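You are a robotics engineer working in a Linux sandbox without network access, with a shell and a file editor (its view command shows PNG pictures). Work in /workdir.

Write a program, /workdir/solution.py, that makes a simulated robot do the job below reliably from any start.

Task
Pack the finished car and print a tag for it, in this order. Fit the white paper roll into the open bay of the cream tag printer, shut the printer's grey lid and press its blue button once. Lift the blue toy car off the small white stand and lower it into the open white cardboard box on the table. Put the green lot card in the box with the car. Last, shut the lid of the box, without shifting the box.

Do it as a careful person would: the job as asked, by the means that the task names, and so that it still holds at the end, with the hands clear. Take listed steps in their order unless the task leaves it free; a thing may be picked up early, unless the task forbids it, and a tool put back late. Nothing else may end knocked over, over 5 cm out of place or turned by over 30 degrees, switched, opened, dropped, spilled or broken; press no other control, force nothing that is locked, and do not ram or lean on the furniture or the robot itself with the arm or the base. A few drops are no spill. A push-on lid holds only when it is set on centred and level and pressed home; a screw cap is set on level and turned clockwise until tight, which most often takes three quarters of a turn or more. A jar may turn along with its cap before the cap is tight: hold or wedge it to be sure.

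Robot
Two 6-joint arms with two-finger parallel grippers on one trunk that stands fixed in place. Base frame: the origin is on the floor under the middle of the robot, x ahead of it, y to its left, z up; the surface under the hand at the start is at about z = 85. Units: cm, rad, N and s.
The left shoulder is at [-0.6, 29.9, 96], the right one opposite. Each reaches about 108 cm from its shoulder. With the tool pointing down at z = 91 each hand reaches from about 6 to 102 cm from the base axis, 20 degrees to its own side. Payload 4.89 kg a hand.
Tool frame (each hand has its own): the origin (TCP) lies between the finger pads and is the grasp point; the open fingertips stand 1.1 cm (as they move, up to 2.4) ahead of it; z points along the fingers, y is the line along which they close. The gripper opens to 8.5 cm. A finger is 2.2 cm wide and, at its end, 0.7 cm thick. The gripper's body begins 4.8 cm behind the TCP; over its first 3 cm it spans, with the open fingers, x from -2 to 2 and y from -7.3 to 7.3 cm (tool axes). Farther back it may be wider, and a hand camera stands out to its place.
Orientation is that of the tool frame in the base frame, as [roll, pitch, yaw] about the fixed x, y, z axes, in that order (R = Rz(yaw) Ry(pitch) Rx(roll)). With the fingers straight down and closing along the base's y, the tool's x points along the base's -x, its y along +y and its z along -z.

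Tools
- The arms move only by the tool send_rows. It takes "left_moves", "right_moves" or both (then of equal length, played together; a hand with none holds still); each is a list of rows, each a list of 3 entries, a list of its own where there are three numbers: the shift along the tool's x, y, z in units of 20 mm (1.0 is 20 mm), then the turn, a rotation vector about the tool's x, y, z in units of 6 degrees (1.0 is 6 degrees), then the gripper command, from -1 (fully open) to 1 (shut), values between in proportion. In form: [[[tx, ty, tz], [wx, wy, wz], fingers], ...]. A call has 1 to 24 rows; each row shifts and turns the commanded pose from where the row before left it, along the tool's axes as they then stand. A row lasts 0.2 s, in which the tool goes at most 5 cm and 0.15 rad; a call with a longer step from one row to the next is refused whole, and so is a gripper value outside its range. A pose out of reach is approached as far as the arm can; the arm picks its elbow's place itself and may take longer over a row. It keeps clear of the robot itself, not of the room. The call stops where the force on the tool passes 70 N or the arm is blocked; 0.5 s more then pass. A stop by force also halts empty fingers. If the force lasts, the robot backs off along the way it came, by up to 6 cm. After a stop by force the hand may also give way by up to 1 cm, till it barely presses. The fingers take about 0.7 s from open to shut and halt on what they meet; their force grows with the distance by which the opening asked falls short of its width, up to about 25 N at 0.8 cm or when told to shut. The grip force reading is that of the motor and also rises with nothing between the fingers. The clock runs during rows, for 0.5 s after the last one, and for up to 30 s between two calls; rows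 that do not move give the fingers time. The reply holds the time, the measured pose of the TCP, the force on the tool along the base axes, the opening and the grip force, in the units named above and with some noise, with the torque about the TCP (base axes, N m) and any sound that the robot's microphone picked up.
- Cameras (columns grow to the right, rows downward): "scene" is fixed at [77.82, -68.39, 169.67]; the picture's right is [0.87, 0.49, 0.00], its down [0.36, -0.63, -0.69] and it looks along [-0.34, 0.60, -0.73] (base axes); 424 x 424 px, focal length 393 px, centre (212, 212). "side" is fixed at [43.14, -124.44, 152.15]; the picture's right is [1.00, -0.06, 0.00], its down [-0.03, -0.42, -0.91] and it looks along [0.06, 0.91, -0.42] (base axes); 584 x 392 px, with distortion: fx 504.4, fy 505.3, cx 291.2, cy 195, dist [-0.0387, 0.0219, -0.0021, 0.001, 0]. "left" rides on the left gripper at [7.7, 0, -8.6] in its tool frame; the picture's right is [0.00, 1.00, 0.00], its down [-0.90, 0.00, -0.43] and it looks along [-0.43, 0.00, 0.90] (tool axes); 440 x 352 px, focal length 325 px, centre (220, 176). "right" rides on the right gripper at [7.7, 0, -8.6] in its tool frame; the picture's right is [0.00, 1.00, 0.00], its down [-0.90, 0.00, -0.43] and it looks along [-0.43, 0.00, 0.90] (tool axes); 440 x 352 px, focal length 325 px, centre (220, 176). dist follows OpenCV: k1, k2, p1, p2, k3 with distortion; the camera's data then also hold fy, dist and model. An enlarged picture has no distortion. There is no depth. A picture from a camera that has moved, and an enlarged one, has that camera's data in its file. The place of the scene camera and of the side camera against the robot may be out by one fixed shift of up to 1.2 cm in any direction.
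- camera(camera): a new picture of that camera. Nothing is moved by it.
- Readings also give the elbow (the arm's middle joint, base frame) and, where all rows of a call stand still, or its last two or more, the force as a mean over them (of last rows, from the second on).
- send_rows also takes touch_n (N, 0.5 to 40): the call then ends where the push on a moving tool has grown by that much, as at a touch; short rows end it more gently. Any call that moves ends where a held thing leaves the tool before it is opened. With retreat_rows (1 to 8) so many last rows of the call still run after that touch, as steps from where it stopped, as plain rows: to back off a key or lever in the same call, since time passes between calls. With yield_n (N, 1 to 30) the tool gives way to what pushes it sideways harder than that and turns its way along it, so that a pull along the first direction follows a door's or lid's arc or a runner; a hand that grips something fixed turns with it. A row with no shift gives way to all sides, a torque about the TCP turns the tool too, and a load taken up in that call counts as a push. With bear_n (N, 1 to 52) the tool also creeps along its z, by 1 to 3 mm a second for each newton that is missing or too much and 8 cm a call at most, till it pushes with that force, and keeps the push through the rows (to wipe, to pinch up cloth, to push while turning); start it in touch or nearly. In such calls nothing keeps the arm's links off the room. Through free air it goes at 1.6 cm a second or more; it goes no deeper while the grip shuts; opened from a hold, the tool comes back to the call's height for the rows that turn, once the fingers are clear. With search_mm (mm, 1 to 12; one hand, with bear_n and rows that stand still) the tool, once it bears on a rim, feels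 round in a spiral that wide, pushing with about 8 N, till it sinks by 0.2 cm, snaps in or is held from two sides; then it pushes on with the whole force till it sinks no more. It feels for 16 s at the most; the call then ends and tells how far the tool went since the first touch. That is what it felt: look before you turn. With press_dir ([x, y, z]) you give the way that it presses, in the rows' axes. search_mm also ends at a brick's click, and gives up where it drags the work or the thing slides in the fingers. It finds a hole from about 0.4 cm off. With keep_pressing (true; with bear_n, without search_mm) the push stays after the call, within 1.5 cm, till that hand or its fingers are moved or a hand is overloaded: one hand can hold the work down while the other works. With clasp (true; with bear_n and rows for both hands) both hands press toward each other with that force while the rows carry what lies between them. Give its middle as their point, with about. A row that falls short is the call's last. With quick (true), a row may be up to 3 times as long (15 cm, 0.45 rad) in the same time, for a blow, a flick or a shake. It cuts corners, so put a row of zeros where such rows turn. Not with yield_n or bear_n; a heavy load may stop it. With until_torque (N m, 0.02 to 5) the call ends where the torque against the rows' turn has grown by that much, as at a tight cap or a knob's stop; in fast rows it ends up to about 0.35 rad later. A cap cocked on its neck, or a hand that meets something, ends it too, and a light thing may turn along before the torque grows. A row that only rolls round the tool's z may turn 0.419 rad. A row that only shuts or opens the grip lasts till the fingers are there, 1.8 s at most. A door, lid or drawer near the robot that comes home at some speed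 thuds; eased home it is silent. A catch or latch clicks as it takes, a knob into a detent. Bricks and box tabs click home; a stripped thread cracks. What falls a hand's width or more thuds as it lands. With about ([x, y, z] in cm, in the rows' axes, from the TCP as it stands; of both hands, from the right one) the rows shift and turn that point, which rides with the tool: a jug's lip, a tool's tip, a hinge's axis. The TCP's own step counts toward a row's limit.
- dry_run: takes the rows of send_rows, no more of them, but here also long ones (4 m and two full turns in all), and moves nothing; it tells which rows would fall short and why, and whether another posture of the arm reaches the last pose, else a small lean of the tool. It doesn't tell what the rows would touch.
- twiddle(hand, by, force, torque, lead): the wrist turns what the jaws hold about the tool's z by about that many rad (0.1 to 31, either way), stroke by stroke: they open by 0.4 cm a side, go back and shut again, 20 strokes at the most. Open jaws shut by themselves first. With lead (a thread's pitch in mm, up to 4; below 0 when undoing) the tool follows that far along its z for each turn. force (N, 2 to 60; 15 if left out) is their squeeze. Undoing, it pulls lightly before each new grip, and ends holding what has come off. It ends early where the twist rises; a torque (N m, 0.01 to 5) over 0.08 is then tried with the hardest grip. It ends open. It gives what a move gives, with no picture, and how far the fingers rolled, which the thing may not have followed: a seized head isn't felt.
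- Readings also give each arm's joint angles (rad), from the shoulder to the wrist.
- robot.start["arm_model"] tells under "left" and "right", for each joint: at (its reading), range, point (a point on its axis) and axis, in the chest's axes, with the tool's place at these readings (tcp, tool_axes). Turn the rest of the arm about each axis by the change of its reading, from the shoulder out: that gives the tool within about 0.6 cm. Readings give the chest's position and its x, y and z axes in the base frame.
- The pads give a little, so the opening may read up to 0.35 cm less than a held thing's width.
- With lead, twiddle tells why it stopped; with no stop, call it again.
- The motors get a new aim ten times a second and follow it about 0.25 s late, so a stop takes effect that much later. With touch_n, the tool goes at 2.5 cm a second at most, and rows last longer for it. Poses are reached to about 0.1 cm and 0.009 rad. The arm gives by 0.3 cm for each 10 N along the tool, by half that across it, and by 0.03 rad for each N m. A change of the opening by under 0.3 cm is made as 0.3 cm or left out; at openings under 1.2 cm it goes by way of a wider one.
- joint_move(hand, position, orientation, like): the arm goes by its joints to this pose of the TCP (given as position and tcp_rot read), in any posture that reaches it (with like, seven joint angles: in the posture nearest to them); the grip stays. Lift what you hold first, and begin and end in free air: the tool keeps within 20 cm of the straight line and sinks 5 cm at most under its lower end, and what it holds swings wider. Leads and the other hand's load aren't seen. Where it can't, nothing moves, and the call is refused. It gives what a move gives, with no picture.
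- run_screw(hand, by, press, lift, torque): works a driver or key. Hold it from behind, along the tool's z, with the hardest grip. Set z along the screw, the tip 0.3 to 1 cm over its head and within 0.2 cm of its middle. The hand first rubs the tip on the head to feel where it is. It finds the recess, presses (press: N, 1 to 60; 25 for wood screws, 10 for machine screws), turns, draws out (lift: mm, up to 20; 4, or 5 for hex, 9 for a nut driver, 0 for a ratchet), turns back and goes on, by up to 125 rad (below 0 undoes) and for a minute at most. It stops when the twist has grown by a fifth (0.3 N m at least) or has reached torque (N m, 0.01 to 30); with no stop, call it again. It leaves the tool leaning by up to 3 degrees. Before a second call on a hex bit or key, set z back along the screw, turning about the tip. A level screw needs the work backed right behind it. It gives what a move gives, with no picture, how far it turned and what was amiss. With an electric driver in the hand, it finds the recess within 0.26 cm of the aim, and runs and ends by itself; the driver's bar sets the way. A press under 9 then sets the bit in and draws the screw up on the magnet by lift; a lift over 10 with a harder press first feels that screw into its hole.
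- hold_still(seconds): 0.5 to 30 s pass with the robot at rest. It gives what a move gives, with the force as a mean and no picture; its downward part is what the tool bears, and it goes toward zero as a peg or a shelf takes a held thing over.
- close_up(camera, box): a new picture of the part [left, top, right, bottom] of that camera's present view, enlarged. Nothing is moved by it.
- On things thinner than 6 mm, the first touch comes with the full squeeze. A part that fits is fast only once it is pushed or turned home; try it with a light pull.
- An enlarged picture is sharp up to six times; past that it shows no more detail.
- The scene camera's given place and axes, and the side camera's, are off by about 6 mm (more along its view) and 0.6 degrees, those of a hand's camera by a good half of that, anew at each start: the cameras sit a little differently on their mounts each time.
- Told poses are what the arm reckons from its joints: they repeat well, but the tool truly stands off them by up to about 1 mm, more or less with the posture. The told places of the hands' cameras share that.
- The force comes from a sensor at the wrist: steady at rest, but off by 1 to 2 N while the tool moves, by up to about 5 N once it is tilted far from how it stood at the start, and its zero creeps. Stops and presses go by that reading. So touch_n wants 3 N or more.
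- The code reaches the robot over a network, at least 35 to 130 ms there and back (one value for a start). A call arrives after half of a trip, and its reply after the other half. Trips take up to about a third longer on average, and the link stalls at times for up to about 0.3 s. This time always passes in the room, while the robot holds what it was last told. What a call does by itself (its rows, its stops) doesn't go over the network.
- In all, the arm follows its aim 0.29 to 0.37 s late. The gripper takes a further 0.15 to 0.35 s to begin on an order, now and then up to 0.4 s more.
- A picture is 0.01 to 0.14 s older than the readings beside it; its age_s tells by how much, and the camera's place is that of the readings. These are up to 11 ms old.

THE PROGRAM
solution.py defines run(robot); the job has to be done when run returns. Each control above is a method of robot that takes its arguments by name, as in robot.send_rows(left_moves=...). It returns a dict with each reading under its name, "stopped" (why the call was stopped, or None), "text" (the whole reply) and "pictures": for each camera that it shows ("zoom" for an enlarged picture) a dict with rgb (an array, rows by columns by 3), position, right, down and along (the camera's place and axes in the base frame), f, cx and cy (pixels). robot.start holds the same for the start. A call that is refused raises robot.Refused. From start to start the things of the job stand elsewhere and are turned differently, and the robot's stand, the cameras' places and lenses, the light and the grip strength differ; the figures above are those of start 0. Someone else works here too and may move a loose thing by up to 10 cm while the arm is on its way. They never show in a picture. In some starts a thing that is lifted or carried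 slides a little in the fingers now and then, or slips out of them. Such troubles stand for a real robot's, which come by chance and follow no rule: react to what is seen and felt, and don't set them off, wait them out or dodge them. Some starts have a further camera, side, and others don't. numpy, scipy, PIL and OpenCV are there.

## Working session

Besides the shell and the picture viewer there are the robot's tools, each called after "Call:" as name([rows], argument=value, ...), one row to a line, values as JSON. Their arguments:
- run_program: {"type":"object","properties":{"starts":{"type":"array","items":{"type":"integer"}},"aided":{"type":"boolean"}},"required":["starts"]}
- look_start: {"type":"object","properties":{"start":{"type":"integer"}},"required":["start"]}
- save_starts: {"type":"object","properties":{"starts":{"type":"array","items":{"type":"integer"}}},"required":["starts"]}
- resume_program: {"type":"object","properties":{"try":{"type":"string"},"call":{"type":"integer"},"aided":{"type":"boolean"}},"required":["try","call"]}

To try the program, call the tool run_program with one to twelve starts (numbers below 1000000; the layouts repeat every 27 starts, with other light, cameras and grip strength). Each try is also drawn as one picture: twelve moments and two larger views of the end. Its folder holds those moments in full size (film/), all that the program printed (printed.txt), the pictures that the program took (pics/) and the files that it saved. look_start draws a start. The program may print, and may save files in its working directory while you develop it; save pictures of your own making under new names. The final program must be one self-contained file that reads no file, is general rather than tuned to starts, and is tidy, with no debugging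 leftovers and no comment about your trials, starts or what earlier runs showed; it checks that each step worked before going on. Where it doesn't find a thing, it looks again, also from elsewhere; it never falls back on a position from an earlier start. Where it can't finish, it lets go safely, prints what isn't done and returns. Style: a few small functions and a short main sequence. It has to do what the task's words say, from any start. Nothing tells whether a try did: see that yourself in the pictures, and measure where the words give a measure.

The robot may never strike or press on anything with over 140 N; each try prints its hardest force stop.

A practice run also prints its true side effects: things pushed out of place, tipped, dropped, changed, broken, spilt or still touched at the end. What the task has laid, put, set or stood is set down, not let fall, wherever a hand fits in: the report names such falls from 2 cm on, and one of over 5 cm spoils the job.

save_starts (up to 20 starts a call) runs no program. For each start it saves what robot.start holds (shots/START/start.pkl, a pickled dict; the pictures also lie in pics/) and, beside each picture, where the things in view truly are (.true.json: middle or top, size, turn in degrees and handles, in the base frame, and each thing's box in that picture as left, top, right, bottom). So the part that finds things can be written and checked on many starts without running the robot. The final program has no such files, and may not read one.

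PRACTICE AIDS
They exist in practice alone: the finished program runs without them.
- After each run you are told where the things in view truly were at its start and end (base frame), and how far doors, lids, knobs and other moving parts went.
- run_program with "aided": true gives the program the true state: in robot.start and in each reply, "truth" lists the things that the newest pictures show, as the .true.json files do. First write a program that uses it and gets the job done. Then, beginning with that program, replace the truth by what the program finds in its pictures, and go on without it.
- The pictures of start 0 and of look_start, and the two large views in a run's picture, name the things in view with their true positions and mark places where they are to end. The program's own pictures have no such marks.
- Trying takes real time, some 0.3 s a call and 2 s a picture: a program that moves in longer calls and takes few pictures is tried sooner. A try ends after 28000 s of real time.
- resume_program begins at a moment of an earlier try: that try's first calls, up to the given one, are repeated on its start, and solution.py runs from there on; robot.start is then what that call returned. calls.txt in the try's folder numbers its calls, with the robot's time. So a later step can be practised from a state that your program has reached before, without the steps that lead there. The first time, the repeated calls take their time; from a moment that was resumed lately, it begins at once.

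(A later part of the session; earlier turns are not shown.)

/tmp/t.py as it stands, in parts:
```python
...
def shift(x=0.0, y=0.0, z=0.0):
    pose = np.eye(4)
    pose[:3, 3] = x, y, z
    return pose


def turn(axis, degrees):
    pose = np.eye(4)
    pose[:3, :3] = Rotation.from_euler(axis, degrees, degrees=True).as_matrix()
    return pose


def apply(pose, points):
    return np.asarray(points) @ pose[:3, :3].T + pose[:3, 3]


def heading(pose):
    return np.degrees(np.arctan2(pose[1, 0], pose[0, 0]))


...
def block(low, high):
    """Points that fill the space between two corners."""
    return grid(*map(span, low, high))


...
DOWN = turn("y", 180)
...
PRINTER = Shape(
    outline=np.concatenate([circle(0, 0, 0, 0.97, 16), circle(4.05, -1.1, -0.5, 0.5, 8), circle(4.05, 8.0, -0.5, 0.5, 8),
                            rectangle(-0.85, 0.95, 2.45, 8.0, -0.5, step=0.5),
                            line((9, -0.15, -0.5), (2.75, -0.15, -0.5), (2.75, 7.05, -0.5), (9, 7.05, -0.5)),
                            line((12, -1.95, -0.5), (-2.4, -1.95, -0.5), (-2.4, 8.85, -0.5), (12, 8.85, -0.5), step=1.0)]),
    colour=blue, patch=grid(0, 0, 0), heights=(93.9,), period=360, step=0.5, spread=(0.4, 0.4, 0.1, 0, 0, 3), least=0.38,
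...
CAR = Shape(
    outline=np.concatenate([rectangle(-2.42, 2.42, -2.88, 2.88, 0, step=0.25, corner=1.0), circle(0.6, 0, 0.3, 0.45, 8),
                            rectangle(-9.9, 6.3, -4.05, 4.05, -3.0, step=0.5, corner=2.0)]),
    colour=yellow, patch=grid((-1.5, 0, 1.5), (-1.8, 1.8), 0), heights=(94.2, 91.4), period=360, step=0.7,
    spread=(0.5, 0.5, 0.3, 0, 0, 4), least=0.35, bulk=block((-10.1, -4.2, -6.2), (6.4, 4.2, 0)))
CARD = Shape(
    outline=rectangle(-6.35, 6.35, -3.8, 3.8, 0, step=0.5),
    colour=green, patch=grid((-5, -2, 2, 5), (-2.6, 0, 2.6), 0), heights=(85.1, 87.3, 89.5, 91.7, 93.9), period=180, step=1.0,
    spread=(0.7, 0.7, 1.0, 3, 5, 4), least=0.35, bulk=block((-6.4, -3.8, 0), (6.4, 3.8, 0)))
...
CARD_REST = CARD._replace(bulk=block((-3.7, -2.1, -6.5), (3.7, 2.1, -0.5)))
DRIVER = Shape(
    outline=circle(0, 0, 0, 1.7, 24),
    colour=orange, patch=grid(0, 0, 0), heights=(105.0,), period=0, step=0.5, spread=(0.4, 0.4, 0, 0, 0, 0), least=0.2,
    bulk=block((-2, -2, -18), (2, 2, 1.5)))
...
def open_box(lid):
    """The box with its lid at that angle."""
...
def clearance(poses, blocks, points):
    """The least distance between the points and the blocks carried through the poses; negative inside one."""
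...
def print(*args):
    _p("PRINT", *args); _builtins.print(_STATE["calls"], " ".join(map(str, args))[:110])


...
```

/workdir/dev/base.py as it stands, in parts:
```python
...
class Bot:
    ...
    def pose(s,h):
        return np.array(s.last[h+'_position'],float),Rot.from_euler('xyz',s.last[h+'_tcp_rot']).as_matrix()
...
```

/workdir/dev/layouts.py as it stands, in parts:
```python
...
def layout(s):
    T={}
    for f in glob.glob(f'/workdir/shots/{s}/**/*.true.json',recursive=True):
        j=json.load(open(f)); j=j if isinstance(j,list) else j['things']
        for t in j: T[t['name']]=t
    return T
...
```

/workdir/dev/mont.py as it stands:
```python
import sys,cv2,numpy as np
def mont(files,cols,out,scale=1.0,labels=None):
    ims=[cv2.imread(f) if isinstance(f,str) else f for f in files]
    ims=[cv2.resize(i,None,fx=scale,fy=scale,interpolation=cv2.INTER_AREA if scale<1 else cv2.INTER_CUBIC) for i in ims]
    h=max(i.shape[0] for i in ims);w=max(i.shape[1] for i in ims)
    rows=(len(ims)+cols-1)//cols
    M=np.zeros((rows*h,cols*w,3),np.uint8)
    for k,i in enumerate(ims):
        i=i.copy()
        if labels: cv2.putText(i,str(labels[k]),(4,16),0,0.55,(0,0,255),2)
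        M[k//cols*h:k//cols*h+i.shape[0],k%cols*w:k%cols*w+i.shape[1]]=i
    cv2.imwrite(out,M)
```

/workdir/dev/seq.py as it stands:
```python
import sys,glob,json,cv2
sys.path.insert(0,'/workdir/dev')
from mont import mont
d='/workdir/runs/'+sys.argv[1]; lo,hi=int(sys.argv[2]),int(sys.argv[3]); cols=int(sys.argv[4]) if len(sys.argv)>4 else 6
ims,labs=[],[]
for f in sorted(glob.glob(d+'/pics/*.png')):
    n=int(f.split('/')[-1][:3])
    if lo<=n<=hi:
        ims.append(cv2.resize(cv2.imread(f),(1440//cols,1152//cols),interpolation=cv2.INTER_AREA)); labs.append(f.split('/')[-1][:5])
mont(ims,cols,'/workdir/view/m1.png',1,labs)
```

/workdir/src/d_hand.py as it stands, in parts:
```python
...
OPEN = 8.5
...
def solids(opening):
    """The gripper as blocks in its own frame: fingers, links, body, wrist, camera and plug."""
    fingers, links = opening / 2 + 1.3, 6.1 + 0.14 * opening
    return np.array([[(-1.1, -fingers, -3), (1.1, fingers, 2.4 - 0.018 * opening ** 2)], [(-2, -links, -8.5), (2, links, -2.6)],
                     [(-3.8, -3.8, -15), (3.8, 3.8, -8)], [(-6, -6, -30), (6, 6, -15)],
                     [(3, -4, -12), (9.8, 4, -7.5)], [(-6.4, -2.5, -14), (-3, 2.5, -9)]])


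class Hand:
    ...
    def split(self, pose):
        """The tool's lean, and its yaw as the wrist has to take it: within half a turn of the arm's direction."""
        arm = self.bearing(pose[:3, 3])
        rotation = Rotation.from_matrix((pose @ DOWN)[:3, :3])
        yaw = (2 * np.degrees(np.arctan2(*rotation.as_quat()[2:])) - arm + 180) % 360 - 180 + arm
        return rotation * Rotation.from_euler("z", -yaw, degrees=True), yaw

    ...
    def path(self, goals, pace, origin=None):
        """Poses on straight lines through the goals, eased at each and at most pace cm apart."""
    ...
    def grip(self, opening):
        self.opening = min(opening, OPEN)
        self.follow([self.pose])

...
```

Call:
run_program(starts=[1113,1114,1115,1117,1118,1119,1120,1121,1181])

```text
start 1113: the program ran to its end; ended at 397 s after 190 calls; force stops 0; side effects: none; picture: runs/090_start1113/film.png
truly, at the start (base frame, cm): tag roll middle [50.1, -13.1, 88.0], turned 118.0 degrees; printer lid middle [94.1, -20.5, 98.4], turned to 80.0 degrees (shut 0.0, open 105.0); print button middle [82.5, -23.9, 93.5], slid to -0.0 (shut 0.0, open 0.3); toy car middle [63.7, 39.2, 91.5], turned -35.0 degrees; toy box middle [43.6, 7.7, 89.3], turned 110.0 degrees; lot card middle [43.9, -32.0, 91.7], turned -90.0 degrees; box lid middle [37.4, 5.4, 99.8], turned to 100.0 degrees (shut 0.0, open 150.0); direction switch middle [66.5, -6.5, 103.9], slid to -0.5 (shut -0.5, open 0.5); tape measure middle [44.0, -32.0, 88.3], turned -90.0 degrees; cordless screwdriver middle [68.5, -6.5, 97.5], turned -90.0 degrees; spare wheel middle [60.7, -20.3, 86.0], turned -47.0 degrees; start button middle [66.9, 11.5, 88.7], slid to -0.0 (shut 0.0, open 0.3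); stop button middle [66.9, 5.5, 88.7], slid to -0.0 (shut 0.0, open 0.3); parts tray middle [62.5, -19.5, 86.8], turned -88.0 degrees; spare wheel middle [64.1, -22.2, 86.0], turned -71.0 degrees; spare wheel middle [60.8, -16.5, 86.0], turned -82.0 degrees
truly, at the end (base frame, cm): tag roll middle [89.3, -20.5, 89.2], turned 180.0 degrees; printer lid middle [90.1, -20.5, 93.9], turned to -0.0 degrees (shut 0.0, open 105.0); print button middle [82.5, -23.9, 93.5], slid to -0.0 (shut 0.0, open 0.3); toy car middle [43.9, 7.9, 88.9], turned -160.0 degrees; toy box middle [43.6, 7.7, 89.3], turned 110.0 degrees; lot card middle [40.1, 6.1, 88.9], turned 110.0 degrees; box lid middle [44.2, 7.9, 93.6], turned to -0.0 degrees (shut 0.0, open 150.0); tape measure middle [44.0, -32.0, 88.3], turned -90.0 degrees; bench scale tare button middle [59.9, -49.0, 86.9], slid to -0.0 (shut 0.0, open 0.2)
truly, parts that move: printer lid turns from 0 (shut) to 105 (open) degrees: 80 at the start, -0 to 80 on the way, -0 at the end; print button slides from 0 (shut) to 3 (open) mm: -0 at the start, -0 to 2.5 on the way, -0 at the end; box lid turns from 0 (shut) to 150 (open) degrees: 100 at the start, -0 to 100.1 on the way, -0 at the end; direction switch slides from -5 (shut) to 5 (open) mm: -5 at the start, -5 to -5 on the way, -5 at the end; start button slides from 0 (shut) to 3 (open) mm: -0 at the start, -0 to -0 on the way, -0 at the end; stop button slides from 0 (shut) to 3 (open) mm: -0 at the start, -0 to -0 on the way, -0 at the end; bench scale tare button slides from 0 (shut) to 2 (open) mm: -0 at the start, -0 to -0 on the way, -0 at the end; front right wheel turns from 0 (shut) to 360 (open) degrees: 0 at the start, -2.5 to 0 on the way, -2.3 at the end
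All done.

start 1114: the program ran to its end; ended at 399 s after 188 calls; force stops 0; side effects: none; picture: runs/090_start1114/film.png
truly, at the start (base frame, cm): tag roll middle [40.2, -6.4, 88.0], turned -14.0 degrees; printer lid middle [89.1, -25.5, 98.4], turned to 80.0 degrees (shut 0.0, open 105.0); print button middle [77.5, -28.9, 93.5], slid to -0.0 (shut 0.0, open 0.3); toy car middle [58.7, 34.2, 91.5], turned -35.0 degrees; toy box middle [44.4, 10.7, 89.3], turned 91.0 degrees; lot card middle [38.9, -37.0, 91.7], turned -90.0 degrees; box lid middle [37.8, 10.5, 99.8], turned to 100.0 degrees (shut 0.0, open 150.0); direction switch middle [61.5, -11.5, 103.9], slid to -0.5 (shut -0.5, open 0.5); bonnet screw middle [56.8, 31.5, 92.3], turned -35.0 degrees; car roof middle [59.7, 35.6, 94.1], turned -35.0 degrees; front right wheel middle [52.9, 32.3, 89.7], turned to 0.0 degrees (shut 0.0, open 360.0); roof screw middle [60.1, 36.2, 94.2], turned -35.0 degrees; cordless screwdriver middle [63.5, -11.5, 97.5], turned -90.0 degrees; car roof middle [56.0, 16.4, 85.3], turned -80.0 degrees; start button middle [61.9, 6.5, 88.7], slid to -0.0 (shut 0.0, open 0.3); tape measure middle [39.0, -37.0, 88.3], turned -90.0 degrees
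truly, at the end (base frame, cm): tag roll middle [84.1, -25.5, 89.3], turned -1.0 degrees; printer lid middle [85.1, -25.5, 93.9], turned to -0.0 degrees (shut 0.0, open 105.0); print button middle [77.5, -28.9, 93.5], slid to -0.0 (shut 0.0, open 0.3); toy car middle [44.9, 10.7, 88.9], turned -178.0 degrees; toy box middle [44.4, 10.7, 89.3], turned 92.0 degrees; lot card middle [40.6, 10.6, 88.9], turned 92.0 degrees; box lid middle [45.0, 10.7, 93.6], turned to -0.0 degrees (shut 0.0, open 150.0); tape measure middle [39.0, -37.0, 88.3], turned -90.0 degrees; bench scale tare button middle [54.9, -54.0, 86.9], slid to -0.0 (shut 0.0, open 0.2); bench scale middle [63.5, -48.5, 85.9], turned -90.0 degrees
truly, parts that move: printer lid turns from 0 (shut) to 105 (open) degrees: 80 at the start, -0 to 80 on the way, -0 at the end; print button slides from 0 (shut) to 3 (open) mm: -0 at the start, -0 to 2.4 on the way, -0 at the end; box lid turns from 0 (shut) to 150 (open) degrees: 100 at the start, -0 to 100.2 on the way, -0 at the end; direction switch slides from -5 (shut) to 5 (open) mm: -5 at the start, -5 to -5 on the way, -5 at the end; front right wheel turns from 0 (shut) to 360 (open) degrees: 0 at the start, 0 to 5.3 on the way, 5.3 at the end; start button slides from 0 (shut) to 3 (open) mm: -0 at the start, -0 to -0 on the way, -0 at the end; rear right wheel turns from 0 (shut) to 360 (open) degrees: 0 at the start, -0.9 to 0 on the way, -0 at the end; front left wheel turns from 0 (shut) to 360 (open) degrees: 0 at the start, -0.1 to 0 on the way, -0.1 at the end
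All done.

start 1115: the program ran to its end; ended at 469 s after 236 calls; force stops 0; side effects: none; picture: runs/090_start1115/film.png
truly, at the start (base frame, cm): tag roll middle [38.3, -10.6, 88.0], turned -14.0 degrees; printer lid middle [89.1, -25.5, 98.4], turned to 80.0 degrees (shut 0.0, open 105.0); print button middle [77.5, -28.9, 93.5], slid to -0.0 (shut 0.0, open 0.3); toy car middle [58.7, 34.2, 91.5], turned -35.0 degrees; toy box middle [34.4, 14.5, 89.3], turned -89.0 degrees; lot card middle [38.9, -37.0, 91.7], turned -90.0 degrees; box lid middle [41.0, 14.6, 99.8], turned to 100.0 degrees (shut 0.0, open 150.0); direction switch middle [61.5, -11.5, 103.9], slid to -0.5 (shut -0.5, open 0.5); cordless screwdriver middle [63.5, -11.5, 97.5], turned -90.0 degrees; spare wheel middle [55.7, -25.3, 86.0], turned -47.0 degrees; parts tray middle [57.5, -24.5, 86.8], turned -88.0 degrees; spare wheel middle [55.8, -21.5, 86.0], turned -82.0 degrees; tape measure middle [39.0, -37.0, 88.3], turned -90.0 degrees; spare wheel middle [59.1, -27.2, 86.0], turned -71.0 degrees; spare wheel middle [59.3, -23.1, 86.0], turned -58.0 degrees; spare screw middle [53.0, -10.6, 85.8], turned -130.0 degrees
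truly, at the end (base frame, cm): tag roll middle [84.3, -25.5, 89.3], turned 0.0 degrees; printer lid middle [85.1, -25.5, 93.9], turned to -0.0 degrees (shut 0.0, open 105.0); print button middle [77.5, -28.9, 93.5], slid to -0.0 (shut 0.0, open 0.3); toy car middle [33.9, 14.3, 88.9], turned 180.0 degrees; toy box middle [34.3, 14.5, 89.3], turned -89.0 degrees; lot card middle [38.1, 14.3, 88.9], turned 90.0 degrees; box lid middle [33.8, 14.5, 93.6], turned to -0.0 degrees (shut 0.0, open 150.0); tape measure middle [39.0, -37.0, 88.3], turned -90.0 degrees; bench scale tare button middle [54.9, -54.0, 86.9], slid to -0.0 (shut 0.0, open 0.2); bench scale middle [63.5, -48.5, 85.9], turned -90.0 degrees
truly, parts that move: printer lid turns from 0 (shut) to 105 (open) degrees: 80 at the start, -0 to 80 on the way, -0 at the end; print button slides from 0 (shut) to 3 (open) mm: -0 at the start, -0 to 2.4 on the way, -0 at the end; box lid turns from 0 (shut) to 150 (open) degrees: 100 at the start, -0 to 100.5 on the way, -0 at the end; direction switch slides from -5 (shut) to 5 (open) mm: -5 at the start, -5 to -5 on the way, -5 at the end; rear right wheel turns from 0 (shut) to 360 (open) degrees: 0 at the start, -0.2 to 0 on the way, -0.2 at the end; front right wheel turns from 0 (shut) to 360 (open) degrees: 0 at the start, -0.2 to 0 on the way, -0.2 at the end; bench scale tare button slides from 0 (shut) to 2 (open) mm: -0 at the start, -0 to -0 on the way, -0 at the end; lamp switch turns from -12 (shut) to 12 (open) degrees: -12 at the start, -12 to -12 on the way, -12 at the end
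Trouble: the roll slipped out of the fingers
All done.

start 1117: the program ran to its end; ended at 388 s after 186 calls; force stops 0; side effects: none; picture: runs/090_start1117/film.png
truly, at the start (base frame, cm): tag roll middle [41.0, -30.2, 88.0], turned -112.0 degrees; printer lid middle [94.1, -30.5, 98.4], turned to 80.0 degrees (shut 0.0, open 105.0); print button middle [82.5, -33.9, 93.5], slid to -0.0 (shut 0.0, open 0.3); toy car middle [63.7, 29.2, 91.5], turned -35.0 degrees; toy box middle [41.4, 2.6, 89.3], turned 1.0 degrees; lot card middle [44.0, -42.0, 91.7], turned -90.0 degrees; box lid middle [41.3, 9.2, 99.8], turned to 100.0 degrees (shut 0.0, open 150.0); direction switch middle [66.6, -16.5, 103.9], slid to -0.5 (shut -0.5, open 0.5); cordless screwdriver middle [68.5, -16.5, 97.5], turned -90.0 degrees; tape measure middle [44.0, -42.0, 88.3], turned -90.0 degrees; spare wheel middle [60.7, -30.3, 86.0], turned -47.0 degrees; spare wheel middle [60.8, -26.5, 86.0], turned -82.0 degrees; parts tray middle [62.5, -29.5, 86.8], turned -88.0 degrees; spare wheel middle [64.3, -28.1, 86.0], turned -58.0 degrees; spare wheel middle [64.1, -32.2, 86.0], turned -71.0 degrees; spare screw middle [58.0, -15.6, 85.8], turned -130.0 degrees
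truly, at the end (base frame, cm): tag roll middle [89.6, -30.4, 89.3], turned 180.0 degrees; printer lid middle [90.1, -30.5, 93.9], turned to -0.0 degrees (shut 0.0, open 105.0); print button middle [82.5, -33.9, 93.5], slid to -0.0 (shut 0.0, open 0.3); toy car middle [41.1, 1.8, 88.9], turned -90.0 degrees; toy box middle [41.4, 2.2, 89.3], turned 0.0 degrees; lot card middle [41.2, 6.0, 89.0], turned 0.0 degrees; box lid middle [41.4, 1.7, 93.6], turned to -0.0 degrees (shut 0.0, open 150.0); tape measure middle [44.0, -42.0, 88.3], turned -90.0 degrees; bench scale tare button middle [59.9, -59.0, 86.9], slid to -0.0 (shut 0.0, open 0.2); bench scale middle [68.5, -53.5, 85.9], turned -90.0 degrees
truly, parts that move: printer lid turns from 0 (shut) to 105 (open) degrees: 80 at the start, -0 to 80 on the way, -0 at the end; print button slides from 0 (shut) to 3 (open) mm: -0 at the start, -0 to 2.5 on the way, -0 at the end; box lid turns from 0 (shut) to 150 (open) degrees: 100 at the start, -0 to 100.2 on the way, -0 at the end; direction switch slides from -5 (shut) to 5 (open) mm: -5 at the start, -5 to -5 on the way, -5 at the end; rear right wheel turns from 0 (shut) to 360 (open) degrees: 0 at the start, -0.9 to 0.8 on the way, 0.8 at the end; front right wheel turns from 0 (shut) to 360 (open) degrees: 0 at the start, -0.9 to 0.8 on the way, 0.8 at the end; bench scale tare button slides from 0 (shut) to 2 (open) mm: -0 at the start, -0 to -0 on the way, -0 at the end; lamp switch turns from -12 (shut) to 12 (open) degrees: -12 at the start, -12 to -12 on the way, -12 at the end
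All done.

start 1118: the program ran to its end; ended at 219 s after 138 calls; force stops 0; side effects: none; picture: runs/090_start1118/film.png
truly, at the start (base frame, cm): tag roll middle [42.8, -9.8, 88.0], turned -116.0 degrees; printer lid middle [89.1, -25.5, 98.4], turned to 80.0 degrees (shut 0.0, open 105.0); print button middle [77.5, -28.9, 93.5], slid to -0.0 (shut 0.0, open 0.3); toy car middle [58.7, 34.2, 91.5], turned -35.0 degrees; toy box middle [39.7, 12.4, 89.3], turned 125.0 degrees; lot card middle [38.9, -37.0, 91.7], turned -90.0 degrees; box lid middle [34.3, 8.6, 99.8], turned to 100.0 degrees (shut 0.0, open 150.0); direction switch middle [61.5, -11.5, 103.9], slid to -0.5 (shut -0.5, open 0.5); cordless screwdriver middle [63.5, -11.5, 97.5], turned -90.0 degrees; start button middle [61.9, 6.5, 88.7], slid to -0.0 (shut 0.0, open 0.3); bonnet screw middle [56.8, 31.5, 92.3], turned -35.0 degrees; car roof middle [56.0, 16.4, 85.3], turned -80.0 degrees; stop button middle [61.9, 0.5, 88.7], slid to -0.0 (shut 0.0, open 0.3); front left wheel middle [58.9, 28.1, 89.7], turned to 0.0 degrees (shut 0.0, open 360.0); front right wheel middle [52.9, 32.3, 89.7], turned to 0.0 degrees (shut 0.0, open 360.0); car roof middle [59.7, 35.6, 94.1], turned -35.0 degrees
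truly, at the end (base frame, cm): tag roll middle [41.7, -3.3, 88.0], turned -119.0 degrees; printer lid middle [89.1, -25.5, 98.4], turned to 80.0 degrees (shut 0.0, open 105.0); print button middle [77.5, -28.9, 93.5], slid to -0.0 (shut 0.0, open 0.3); toy car middle [58.7, 34.2, 91.5], turned -35.0 degrees; toy box middle [39.7, 12.4, 89.3], turned 125.0 degrees; lot card middle [38.9, -37.0, 91.7], turned -90.0 degrees; box lid middle [34.3, 8.6, 99.8], turned to 100.0 degrees (shut 0.0, open 150.0); roof screw middle [60.1, 36.2, 94.2], turned -35.0 degrees; car roof middle [59.7, 35.6, 94.1], turned -35.0 degrees; tape measure middle [39.0, -37.0, 88.3], turned -90.0 degrees; bench scale tare button middle [54.9, -54.0, 86.9], slid to -0.0 (shut 0.0, open 0.2); rear right wheel middle [58.6, 40.5, 89.7], turned to 0.0 degrees (shut 0.0, open 360.0); bonnet screw middle [56.8, 31.5, 92.3], turned -35.0 degrees; front right wheel middle [52.9, 32.3, 89.7], turned to 0.0 degrees (shut 0.0, open 360.0); bench scale middle [63.5, -48.5, 85.9], turned -90.0 degrees; rear left wheel middle [64.6, 36.3, 89.7], turned to 0.0 degrees (shut 0.0, open 360.0)
truly, parts that move: printer lid turns from 0 (shut) to 105 (open) degrees: 80 at the start, 80 to 80 on the way, 80 at the end; print button slides from 0 (shut) to 3 (open) mm: -0 at the start, -0 to -0 on the way, -0 at the end; box lid turns from 0 (shut) to 150 (open) degrees: 100 at the start, 100 to 100 on the way, 100 at the end; direction switch slides from -5 (shut) to 5 (open) mm: -5 at the start, -5 to -5 on the way, -5 at the end; start button slides from 0 (shut) to 3 (open) mm: -0 at the start, -0 to -0 on the way, -0 at the end; stop button slides from 0 (shut) to 3 (open) mm: -0 at the start, -0 to -0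 on the way, -0 at the end; front left wheel turns from 0 (shut) to 360 (open) degrees: 0 at the start, 0 to 0 on the way, 0 at the end; front right wheel turns from 0 (shut) to 360 (open) degrees: 0 at the start, 0 to 0 on the way, 0 at the end
Trouble: the roll is no longer in sight
Trouble: the left hand has no way to get there
Trouble: the left hand has no way to get there
Trouble: the left hand has no way to get there
Trouble: the left hand has no way to get there
Trouble: the left hand has no way to get there
Trouble: the left hand has no way to get there
Trouble: the left hand has no way to get there
Not done: fit the roll into the printer; shut the printer's lid; print the tag; lower the car into the box; put the card in the box; shut the box

start 1119: the program ran to its end; ended at 381 s after 189 calls; force stops 0; side effects: none; picture: runs/090_start1119/film.png
truly, at the start (base frame, cm): tag roll middle [46.4, -25.5, 88.0], turned -102.0 degrees; printer lid middle [94.1, -30.5, 98.4], turned to 80.0 degrees (shut 0.0, open 105.0); print button middle [82.5, -33.9, 93.5], slid to -0.0 (shut 0.0, open 0.3); toy car middle [63.7, 29.2, 91.5], turned -35.0 degrees; toy box middle [43.0, 2.2, 89.3], turned -65.0 degrees; lot card middle [44.0, -42.0, 91.7], turned -90.0 degrees; box lid middle [49.0, 5.0, 99.8], turned to 100.0 degrees (shut 0.0, open 150.0); tape measure middle [44.0, -42.0, 88.3], turned -90.0 degrees; direction switch middle [66.6, -16.5, 103.9], slid to -0.5 (shut -0.5, open 0.5); spare wheel middle [60.7, -30.3, 86.0], turned -47.0 degrees; spare wheel middle [64.1, -32.2, 86.0], turned -71.0 degrees; parts tray middle [62.5, -29.5, 86.8], turned -88.0 degrees; bench scale tare button middle [59.9, -59.0, 86.9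], slid to -0.0 (shut 0.0, open 0.2); cordless screwdriver middle [68.5, -16.5, 97.5], turned -90.0 degrees; spare wheel middle [60.8, -26.5, 86.0], turned -82.0 degrees; spare wheel middle [64.3, -28.1, 86.0], turned -58.0 degrees
truly, at the end (base frame, cm): tag roll middle [89.8, -30.5, 89.3], turned 0.0 degrees; printer lid middle [90.1, -30.5, 93.9], turned to -0.0 degrees (shut 0.0, open 105.0); print button middle [82.5, -33.9, 93.5], slid to -0.0 (shut 0.0, open 0.3); toy car middle [42.4, 2.0, 88.9], turned -155.0 degrees; toy box middle [42.8, 2.1, 89.3], turned -66.0 degrees; lot card middle [46.3, 3.6, 88.9], turned 115.0 degrees; box lid middle [42.3, 1.8, 93.6], turned to -0.0 degrees (shut 0.0, open 150.0); tape measure middle [44.0, -42.0, 88.3], turned -90.0 degrees; bench scale tare button middle [59.9, -59.0, 86.9], slid to -0.0 (shut 0.0, open 0.2); bench scale middle [68.5, -53.5, 85.9], turned -90.0 degrees
truly, parts that move: printer lid turns from 0 (shut) to 105 (open) degrees: 80 at the start, -0 to 80 on the way, -0 at the end; print button slides from 0 (shut) to 3 (open) mm: -0 at the start, -0 to 2.4 on the way, -0 at the end; box lid turns from 0 (shut) to 150 (open) degrees: 100 at the start, -0 to 101.2 on the way, -0 at the end; direction switch slides from -5 (shut) to 5 (open) mm: -5 at the start, -5 to -5 on the way, -5 at the end; bench scale tare button slides from 0 (shut) to 2 (open) mm: -0 at the start, -0 to -0 on the way, -0 at the end; rear right wheel turns from 0 (shut) to 360 (open) degrees: 0 at the start, 0 to 0.3 on the way, 0.3 at the end; front right wheel turns from 0 (shut) to 360 (open) degrees: 0 at the start, 0 to 0.3 on the way, 0.3 at the end; lamp switch turns from -12 (shut) to 12 (open) degrees: -12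 at the start, -12 to -12 on the way, -12 at the end
All done.

start 1120: the program ran to its end; ended at 565 s after 289 calls; force stops 0; side effects: none; picture: runs/090_start1120/film.png
truly, at the start (base frame, cm): tag roll middle [44.2, -6.0, 88.0], turned 7.0 degrees; printer lid middle [89.1, -30.5, 98.4], turned to 80.0 degrees (shut 0.0, open 105.0); print button middle [77.5, -33.9, 93.5], slid to -0.0 (shut 0.0, open 0.3); toy car middle [58.7, 29.2, 91.5], turned -35.0 degrees; toy box middle [38.5, 21.0, 89.3], turned 127.0 degrees; lot card middle [39.0, -42.0, 91.7], turned -90.0 degrees; box lid middle [33.2, 17.1, 99.8], turned to 100.0 degrees (shut 0.0, open 150.0); cordless screwdriver middle [63.5, -16.5, 97.5], turned -90.0 degrees; spare wheel middle [55.8, -26.5, 86.0], turned -82.0 degrees; spare wheel middle [55.7, -30.3, 86.0], turned -47.0 degrees; parts tray middle [57.5, -29.5, 86.8], turned -88.0 degrees; spare wheel middle [59.3, -28.1, 86.0], turned -58.0 degrees; spare wheel middle [59.1, -32.2, 86.0], turned -71.0 degrees; spare screw middle [53.0, -15.6, 85.8], turned -130.0 degrees; parts tray middle [53.2, -15.0, 86.2], turned -92.0 degrees; bonnet screw middle [56.8, 26.5, 92.3], turned -35.0 degrees
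truly, at the end (base frame, cm): tag roll middle [84.2, -30.5, 89.2], turned -179.0 degrees; printer lid middle [85.1, -30.5, 93.9], turned to -0.0 degrees (shut 0.0, open 105.0); print button middle [77.5, -33.9, 93.5], slid to -0.0 (shut 0.0, open 0.3); toy car middle [38.8, 21.4, 88.9], turned -144.0 degrees; toy box middle [38.5, 21.0, 89.3], turned 127.0 degrees; lot card middle [35.4, 18.8, 88.9], turned -53.0 degrees; box lid middle [39.0, 21.4, 93.6], turned to -0.0 degrees (shut 0.0, open 150.0); tape measure middle [39.0, -42.0, 88.3], turned -90.0 degrees; bench scale tare button middle [54.9, -59.0, 86.9], slid to -0.0 (shut 0.0, open 0.2); bench scale middle [63.5, -53.5, 85.9], turned -90.0 degrees; front right wheel middle [38.9, 27.5, 87.1], turned to -9.1 degrees (shut 0.0, open 360.0); car roof middle [39.8, 20.0, 91.5], turned -144.0 degrees; spare wheel middle [55.7, -30.3, 86.0], turned -47.0 degrees; spare wheel middle [59.1, -32.2, 86.0], turned -71.0 degrees; roof screw middle [40.2, 19.5, 91.6], turned -144.0 degrees
truly, parts that move: printer lid turns from 0 (shut) to 105 (open) degrees: 80 at the start, -0 to 80 on the way, -0 at the end; print button slides from 0 (shut) to 3 (open) mm: -0 at the start, -0 to 2.3 on the way, -0 at the end; box lid turns from 0 (shut) to 150 (open) degrees: 100 at the start, -0 to 100.1 on the way, -0 at the end; rear right wheel turns from 0 (shut) to 360 (open) degrees: 0 at the start, -41.9 to 0 on the way, -41.9 at the end; front right wheel turns from 0 (shut) to 360 (open) degrees: 0 at the start, -9.1 to 0 on the way, -9.1 at the end; direction switch slides from -5 (shut) to 5 (open) mm: -5 at the start, -5 to -5 on the way, -5 at the end; rear left wheel turns from 0 (shut) to 360 (open) degrees: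 0.1 at the start, 0.1 to 0.1 on the way, 0.1 at the end; bench scale tare button slides from 0 (shut) to 2 (open) mm: -0 at the start, -0 to -0 on the way, -0 at the end
Trouble: the roll slipped out of the fingers
Trouble: the roll slipped out of the fingers
All done.

start 1121: the program ran to its end; ended at 446 s after 234 calls; force stops 0; side effects: none; picture: runs/090_start1121/film.png
truly, at the start (base frame, cm): tag roll middle [43.4, -4.2, 88.0], turned 14.0 degrees; printer lid middle [89.1, -20.5, 98.4], turned to 80.0 degrees (shut 0.0, open 105.0); print button middle [77.5, -23.9, 93.5], slid to -0.0 (shut 0.0, open 0.3); toy car middle [58.7, 39.2, 91.5], turned -35.0 degrees; toy box middle [36.5, 18.6, 89.3], turned -94.0 degrees; lot card middle [39.0, -32.0, 91.7], turned -90.0 degrees; box lid middle [43.1, 18.2, 99.8], turned to 100.0 degrees (shut 0.0, open 150.0); direction switch middle [61.6, -6.5, 103.9], slid to -0.5 (shut -0.5, open 0.5); cordless screwdriver middle [63.5, -6.5, 97.5], turned -90.0 degrees; tape measure middle [39.0, -32.0, 88.3], turned -90.0 degrees; spare wheel middle [55.7, -20.3, 86.0], turned -47.0 degrees; spare wheel middle [59.1, -22.2, 86.0], turned -71.0 degrees; parts tray middle [57.5, -19.5, 86.8], turned -88.0 degrees; spare wheel middle [55.8, -16.5, 86.0], turned -82.0 degrees; spare wheel middle [59.3, -18.1, 86.0], turned -58.0 degrees; bonnet screw middle [56.8, 36.5, 92.3], turned -35.0 degrees
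truly, at the end (base frame, cm): tag roll middle [84.1, -20.5, 89.2], turned -180.0 degrees; printer lid middle [85.1, -20.5, 93.9], turned to -0.0 degrees (shut 0.0, open 105.0); print button middle [77.5, -23.9, 93.5], slid to -0.0 (shut 0.0, open 0.3); toy car middle [35.9, 18.5, 88.9], turned 176.0 degrees; toy box middle [36.4, 18.6, 89.3], turned -94.0 degrees; lot card middle [40.1, 18.2, 88.9], turned 86.0 degrees; box lid middle [35.9, 18.6, 93.6], turned to -0.0 degrees (shut 0.0, open 150.0); bench scale tare button middle [54.9, -49.0, 86.9], slid to -0.0 (shut 0.0, open 0.2); tape measure middle [39.0, -32.0, 88.3], turned -90.0 degrees; bench scale middle [63.5, -43.5, 85.9], turned -90.0 degrees
truly, parts that move: printer lid turns from 0 (shut) to 105 (open) degrees: 80 at the start, -0 to 80 on the way, -0 at the end; print button slides from 0 (shut) to 3 (open) mm: -0 at the start, -0 to 2.4 on the way, -0 at the end; box lid turns from 0 (shut) to 150 (open) degrees: 100 at the start, -0 to 100.4 on the way, -0 at the end; direction switch slides from -5 (shut) to 5 (open) mm: -5 at the start, -5 to -5 on the way, -5 at the end; rear right wheel turns from 0 (shut) to 360 (open) degrees: 0 at the start, 0 to 0 on the way, 0 at the end; front right wheel turns from 0 (shut) to 360 (open) degrees: 0 at the start, -0.3 to 0 on the way, -0.3 at the end; rear left wheel turns from 0 (shut) to 360 (open) degrees: 0 at the start, -11.4 to 0 on the way, -11.2 at the end; front left wheel turns from 0 (shut) to 360 (open) degrees: 0 at the start, 0 to 1.3 on the way, 1.3 at the end
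Trouble: the roll is no longer in sight
All done.

start 1181: the program ran to its end; ended at 420 s after 207 calls; force stops 0; side effects: none; picture: runs/090_start1181/film.png
truly, at the start (base frame, cm): tag roll middle [47.7, -19.6, 88.0], turned 33.0 degrees; printer lid middle [89.1, -20.5, 98.4], turned to 80.0 degrees (shut 0.0, open 105.0); print button middle [77.5, -23.9, 93.5], slid to -0.0 (shut 0.0, open 0.3); toy car middle [58.7, 39.2, 91.5], turned -35.0 degrees; toy box middle [41.3, 14.9, 89.3], turned 87.0 degrees; lot card middle [39.0, -32.0, 91.7], turned -90.0 degrees; box lid middle [34.7, 15.3, 99.8], turned to 100.0 degrees (shut 0.0, open 150.0); direction switch middle [61.6, -6.5, 103.9], slid to -0.5 (shut -0.5, open 0.5); cordless screwdriver middle [63.5, -6.5, 97.5], turned -90.0 degrees; tape measure middle [39.0, -32.0, 88.3], turned -90.0 degrees; spare wheel middle [55.7, -20.3, 86.0], turned -47.0 degrees; spare wheel middle [59.1, -22.2, 86.0], turned -71.0 degrees; parts tray middle [57.5, -19.5, 86.8], turned -88.0 degrees; spare wheel middle [55.8, -16.5, 86.0], turned -82.0 degrees; spare wheel middle [59.3, -18.1, 86.0], turned -58.0 degrees; bench scale middle [63.5, -43.5, 85.9], turned -90.0 degrees
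truly, at the end (base frame, cm): tag roll middle [84.2, -20.5, 89.2], turned -1.0 degrees; printer lid middle [85.1, -20.5, 93.9], turned to -0.0 degrees (shut 0.0, open 105.0); print button middle [77.5, -23.9, 93.5], slid to -0.0 (shut 0.0, open 0.3); toy car middle [41.6, 14.7, 88.9], turned 178.0 degrees; toy box middle [41.3, 14.9, 89.3], turned 87.0 degrees; lot card middle [37.4, 14.9, 89.0], turned 88.0 degrees; box lid middle [41.9, 14.9, 93.6], turned to -0.0 degrees (shut 0.0, open 150.0); bench scale tare button middle [54.9, -49.0, 86.9], slid to -0.0 (shut 0.0, open 0.2); tape measure middle [39.0, -32.0, 88.3], turned -90.0 degrees; bench scale middle [63.5, -43.5, 85.9], turned -90.0 degrees
truly, parts that move: printer lid turns from 0 (shut) to 105 (open) degrees: 80 at the start, -0 to 80 on the way, -0 at the end; print button slides from 0 (shut) to 3 (open) mm: -0 at the start, -0 to 2.4 on the way, -0 at the end; box lid turns from 0 (shut) to 150 (open) degrees: 100 at the start, -0 to 100.2 on the way, -0 at the end; direction switch slides from -5 (shut) to 5 (open) mm: -5 at the start, -5 to -5 on the way, -5 at the end; rear right wheel turns from 0 (shut) to 360 (open) degrees: 0 at the start, -1 to 1 on the way, 1 at the end; front right wheel turns from 0 (shut) to 360 (open) degrees: 0 at the start, 0 to 7.7 on the way, 7.7 at the end; bench scale tare button slides from 0 (shut) to 2 (open) mm: -0 at the start, -0 to -0 on the way, -0 at the end; lamp switch turns from -12 (shut) to 12 (open) degrees: -12 at the start, -12 to -12 on the way, -12 at the end
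All done.
```

```bash
cd /workdir && python3 dev/seq.py 090_start1118 30 75 5; cat dev/layouts.py | head -40; ls *.pkl *.json dev/*.pkl dev/*.json 2>/dev/null; grep -h "TRUTH toy box" runs/*/log.txt | awk '{for(i=1;i<=NF;i++) if($i=="by" && $(i+1)>2.5) print}' | cut -c1-120 | head -20
```

```text
import json,glob
def layout(s):
    T={}
    for f in glob.glob(f'/workdir/shots/{s}/**/*.true.json',recursive=True):
        j=json.load(open(f)); j=j if isinstance(j,list) else j['things']
        for t in j: T[t['name']]=t
    return T
if __name__=='__main__':
    for s in range(27):
        T=layout(s); g=lambda n:T.get(n,{}).get('centre',[0,0])[:2]
        print(s,'roll',g('tag roll'),'box',g('toy box'),T['toy box']['yaw'],'car',g('toy car'),'card',g('lot card'),'drv',g('cordless screwdriver'))
[148] t=263.0 TRUTH toy box [48.7, 9.8, 92.0] by 7.5 yaw -96.0 tilt 50 now None
[149] t=265.4 TRUTH toy box [50.8, 10.1, 89.3] by 3.4 yaw -80.0 tilt 0 now None
```

View /workdir/view/m1.png

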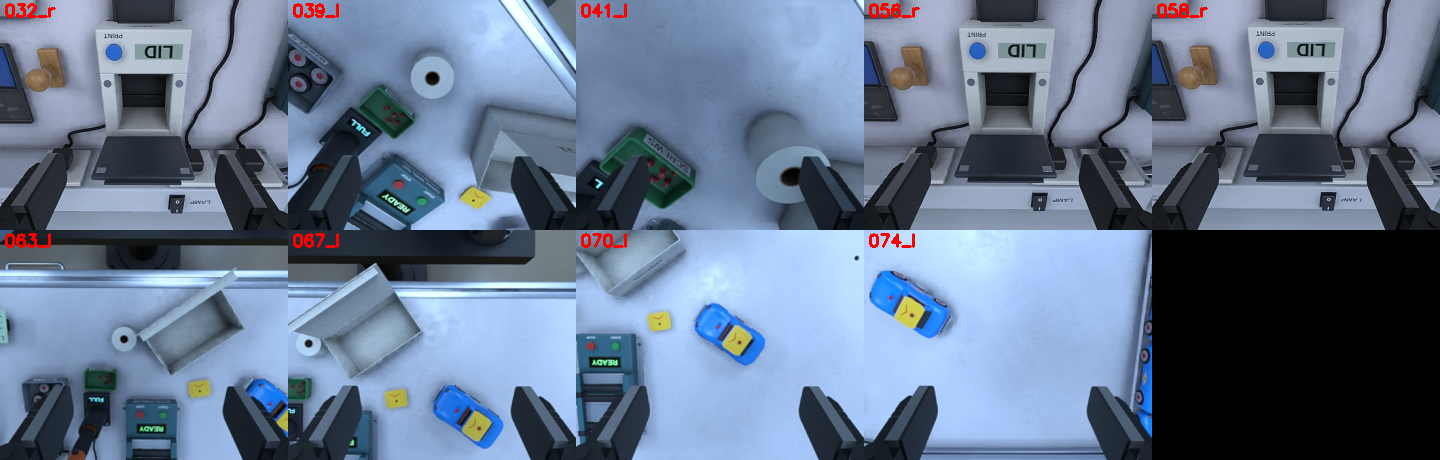

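```bash
cd /workdir && grep -H "TRUTH tag roll" runs/*/log.txt | awk '{for(i=1;i<=NF;i++) if($i=="by" && $(i+1)>2.5 && $(i+1)<12 && $(i-1)=="88.0]" && $(i+5)==0) print}' | sed 's/runs.//; s/.log.txt.*roll//; s/ tilt.*//' | awk -F_ '!s[$2]++' | cut -c1-70 | paste - - | head -24
cat > dev/t_crowd.py <<'E'
import glob,sys
sys.path.insert(0,'/workdir/dev')
for f in sorted(glob.glob('/workdir/src/*.py')): exec(open(f).read())
from layouts import layout
np.set_printoptions(precision=1,suppress=True,linewidth=170)
def world(s):
    T=layout(s); tp=lambda t,z=None,dy=0: shift(*t['centre'][:2],t['centre'][2] if z is None else z)@turn('z',t.get('yaw',0)+dy)
    base=np.array(T['lot card']['centre'][:2])-(39,-32)
    box=tp(T['toy box'],93.7)@shift(0,5.6,0); card=tp(T['lot card'])
    car=shift(*(base+(58.7,39.2)),91.5)@turn('z',55)@shift(1.87,0,2.7)
    things=[(box,open_box(100)),(card,CARD),(card,CARD_REST),(car,CAR),(shift(*(base+(63.5,-6.5)),105),DRIVER),(shift(*(base+(77.5,-23.9)),93.9),PRINTER)]
    pts=np.vstack([apply(p,sh.bulk) for p,sh in things])
    low=np.vstack([block((*(base+lo),85),(*(base+hi),z)) for lo,hi,z in (((53,-25),(62,-14),88.6),((50.5,-9),(56,-1),87.4),((58,-11),(72,-2),89),((60,2),(80,22),89))])
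    return np.array(T['tag roll']['centre'][:2]),pts,low,box
def room(pose,grip,pts,opening=OPEN):
    return clearance([pose@grip@shift(z=-b) for b in range(20,-1,-2)],solids(opening),pts)
straight=[turn('z',y)@DOWN@shift(z=0.5) for y in range(-90,100,15)]
def leaned(lean,yaws=range(-90,100,15)): return [turn('z',y)@shift(z=-2)@turn('y',-lean)@DOWN@shift(z=-1.5) for y in yaws]
if __name__=='__main__':
    r,pts,low,box=world(1118%27); P=shift(41.7,-3.3,91)
    print('straight',np.array([room(P,g,pts) for g in straight]))
    for l in 15,25,35: print(l,np.array([room(P,g,pts) for g in leaned(l)]))
    print('wide',np.array([room(P,turn('z',y)@DOWN@shift(z=0.5),pts) for y in range(105,270,15)]))
    print('narrow',np.array([room(P,g,pts,7) for g in straight]))
E
python3 dev/t_crowd.py
```

```text
018_start8 [34.7, -17.8, 88.0] by 8.0 yaw -14.0	021_start0 [37.0, -13.4, 88.0] by 7.2 yaw -44.0
022_start2 [39.3, -29.5, 88.0] by 8.8 yaw -59.0	023_start13 [39.6, -3.4, 88.0] by 5.3 yaw 9.0
024_start15 [44.1, -7.4, 88.0] by 3.5 yaw 155.0	025_start31 [48.7, -30.7, 88.0] by 9.8 yaw 134.0
033_start21 [43.8, -10.7, 88.0] by 5.3 yaw -37.0	034_start3 [41.7, -12.4, 88.0] by 8.5 yaw 17.0
034_start5 [39.6, -26.5, 88.0] by 9.6 yaw -140.0	035_start14 [43.6, -10.5, 88.0] by 6.3 yaw 16.0
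036_start16 [46.8, -29.4, 88.0] by 2.9 yaw 116.0	036_start17 [47.5, -2.3, 88.0] by 6.4 yaw 63.0
040_start19 [34.8, -21.5, 88.0] by 7.7 yaw 157.0	040_start20 [43.2, -12.2, 88.0] by 8.7 yaw 34.0
042_start48 [37.5, -10.3, 88.0] by 9.0 yaw -38.0	043_start55 [37.6, -1.0, 88.0] by 8.1 yaw 140.0
044_start59 [46.0, -21.0, 88.0] by 5.5 yaw -139.0	045_start68 [44.4, 3.0, 88.0] by 7.3 yaw 10.0
046_start75 [40.7, -11.4, 88.0] by 6.0 yaw -31.0	046_start78 [37.5, -22.1, 88.0] by 8.8 yaw 17.0
058_start1014 [47.6, -1.5, 88.0] by 7.0 yaw 151.0	068_start8 [40.6, -4.5, 88.0] by 6.5 yaw -13.0
068_start8 [41.7, -1.5, 88.0] by 3.2 yaw -8.0	085_start1105 [40.9, -1.8, 88.0] by 8.3 yaw -10.0
straight [-1.6 -2.2 -2.2 -2.2 -1.8 -0.8 -0.9 -2.  -2.  -1.4 -0.4 -0.8 -1.1]
15 [-2.4 -2.9 -3.3 -3.1 -2.2 -2.  -2.  -0.8  0.4  0.4  1.1  0.5  0.4]
25 [-2.  -2.9 -3.4 -2.8 -2.  -2.  -1.2 -0.4  0.6  1.6  1.4  1.7  2.3]
35 [-2.1 -3.3 -4.1 -3.8 -1.9 -1.9 -1.  -0.1  0.8  1.9  2.8  3.4  3.8]
wide [-1.4 -1.3 -1.2 -0.9 -0.8 -0.9 -2.  -2.  -1.4 -0.4 -1.3]
narrow [-1.6 -2.2 -2.2 -2.2 -1.8 -0.8 -0.9 -1.9 -2.  -1.4 -0.4 -0.8 -1.1]
```

```bash
cd /workdir && cat > dev/t_crowd2.py <<'E'
exec(open('/workdir/dev/t_crowd.py').read().split("if __name__")[0])
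rng=np.random.default_rng(0); tot=np.zeros(6); out=[]
for s in range(27):
    r,pts,low,box=world(s); base=layout(s)['lot card']['centre'][0]-39
    allp=np.vstack([pts,low]); near=pts[np.hypot(*(pts[:,:2]-r).T)<30]; n=np.zeros(6)
    for _ in range(400):
        if n[0]>=40: break
        a,d=rng.uniform(0,6.283),rng.uniform(3,10); p=r+d*np.array([np.cos(a),np.sin(a)])
        lowp=allp[allp[:,2]<92]
        if np.hypot(*(lowp[:,:2]-p).T).min()<4.2 or p[0]<33+base: continue
        n[0]+=1; P=shift(*p,91); q=near[np.hypot(*(near[:,:2]-p).T)<22]
        best=-9
        for g in sorted(straight,key=lambda g:abs(heading(g@DOWN)-45)):
            best=max(best,room(P,g,q))
            if best>1: break
        n[1]+=best<=0.2; n[2]+=best<=1
        if best<=1:
            b=[max(room(P,g,q) for g in leaned(l)) for l in (15,25,35)]
            b2=max(room(P,g,q) for g in leaned(25,range(105,270,15)))
            n[3]+=max(best,b[1])<=0.2; n[4]+=max(best,*b)<=0.2; n[5]+=max(best,b[1],b2)<=0.2
            out.append((s,*p,best,*b,b2))
    tot+=n
    if n[2]: print(s,n)
print('total, none straight, straight<1, none with 25, none with any, none with 25 all round',tot)
print(np.array([o for o in out if o[5]<1.2]))
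E
timeout 560 python3 dev/t_crowd2.py
```

```text
0 [40.  1.  3.  0.  0.  0.]
2 [40.  3.  6.  0.  0.  0.]
5 [40.  3.  6.  0.  0.  0.]
6 [40.  0.  3.  0.  0.  0.]
7 [40.  3.  8.  0.  0.  0.]
8 [40.  0.  2.  0.  0.  0.]
9 [40.  2.  8.  0.  0.  0.]
11 [40.  2. 18.  0.  0.  0.]
13 [40.  0.  1.  0.  0.  0.]
14 [40.  1.  6.  0.  0.  0.]
26 [40.  6. 14.  0.  0.  0.]
total, none straight, straight<1, none with 25, none with any, none with 25 all round [1080.   21.   75.    0.    0.    0.]
[]
```

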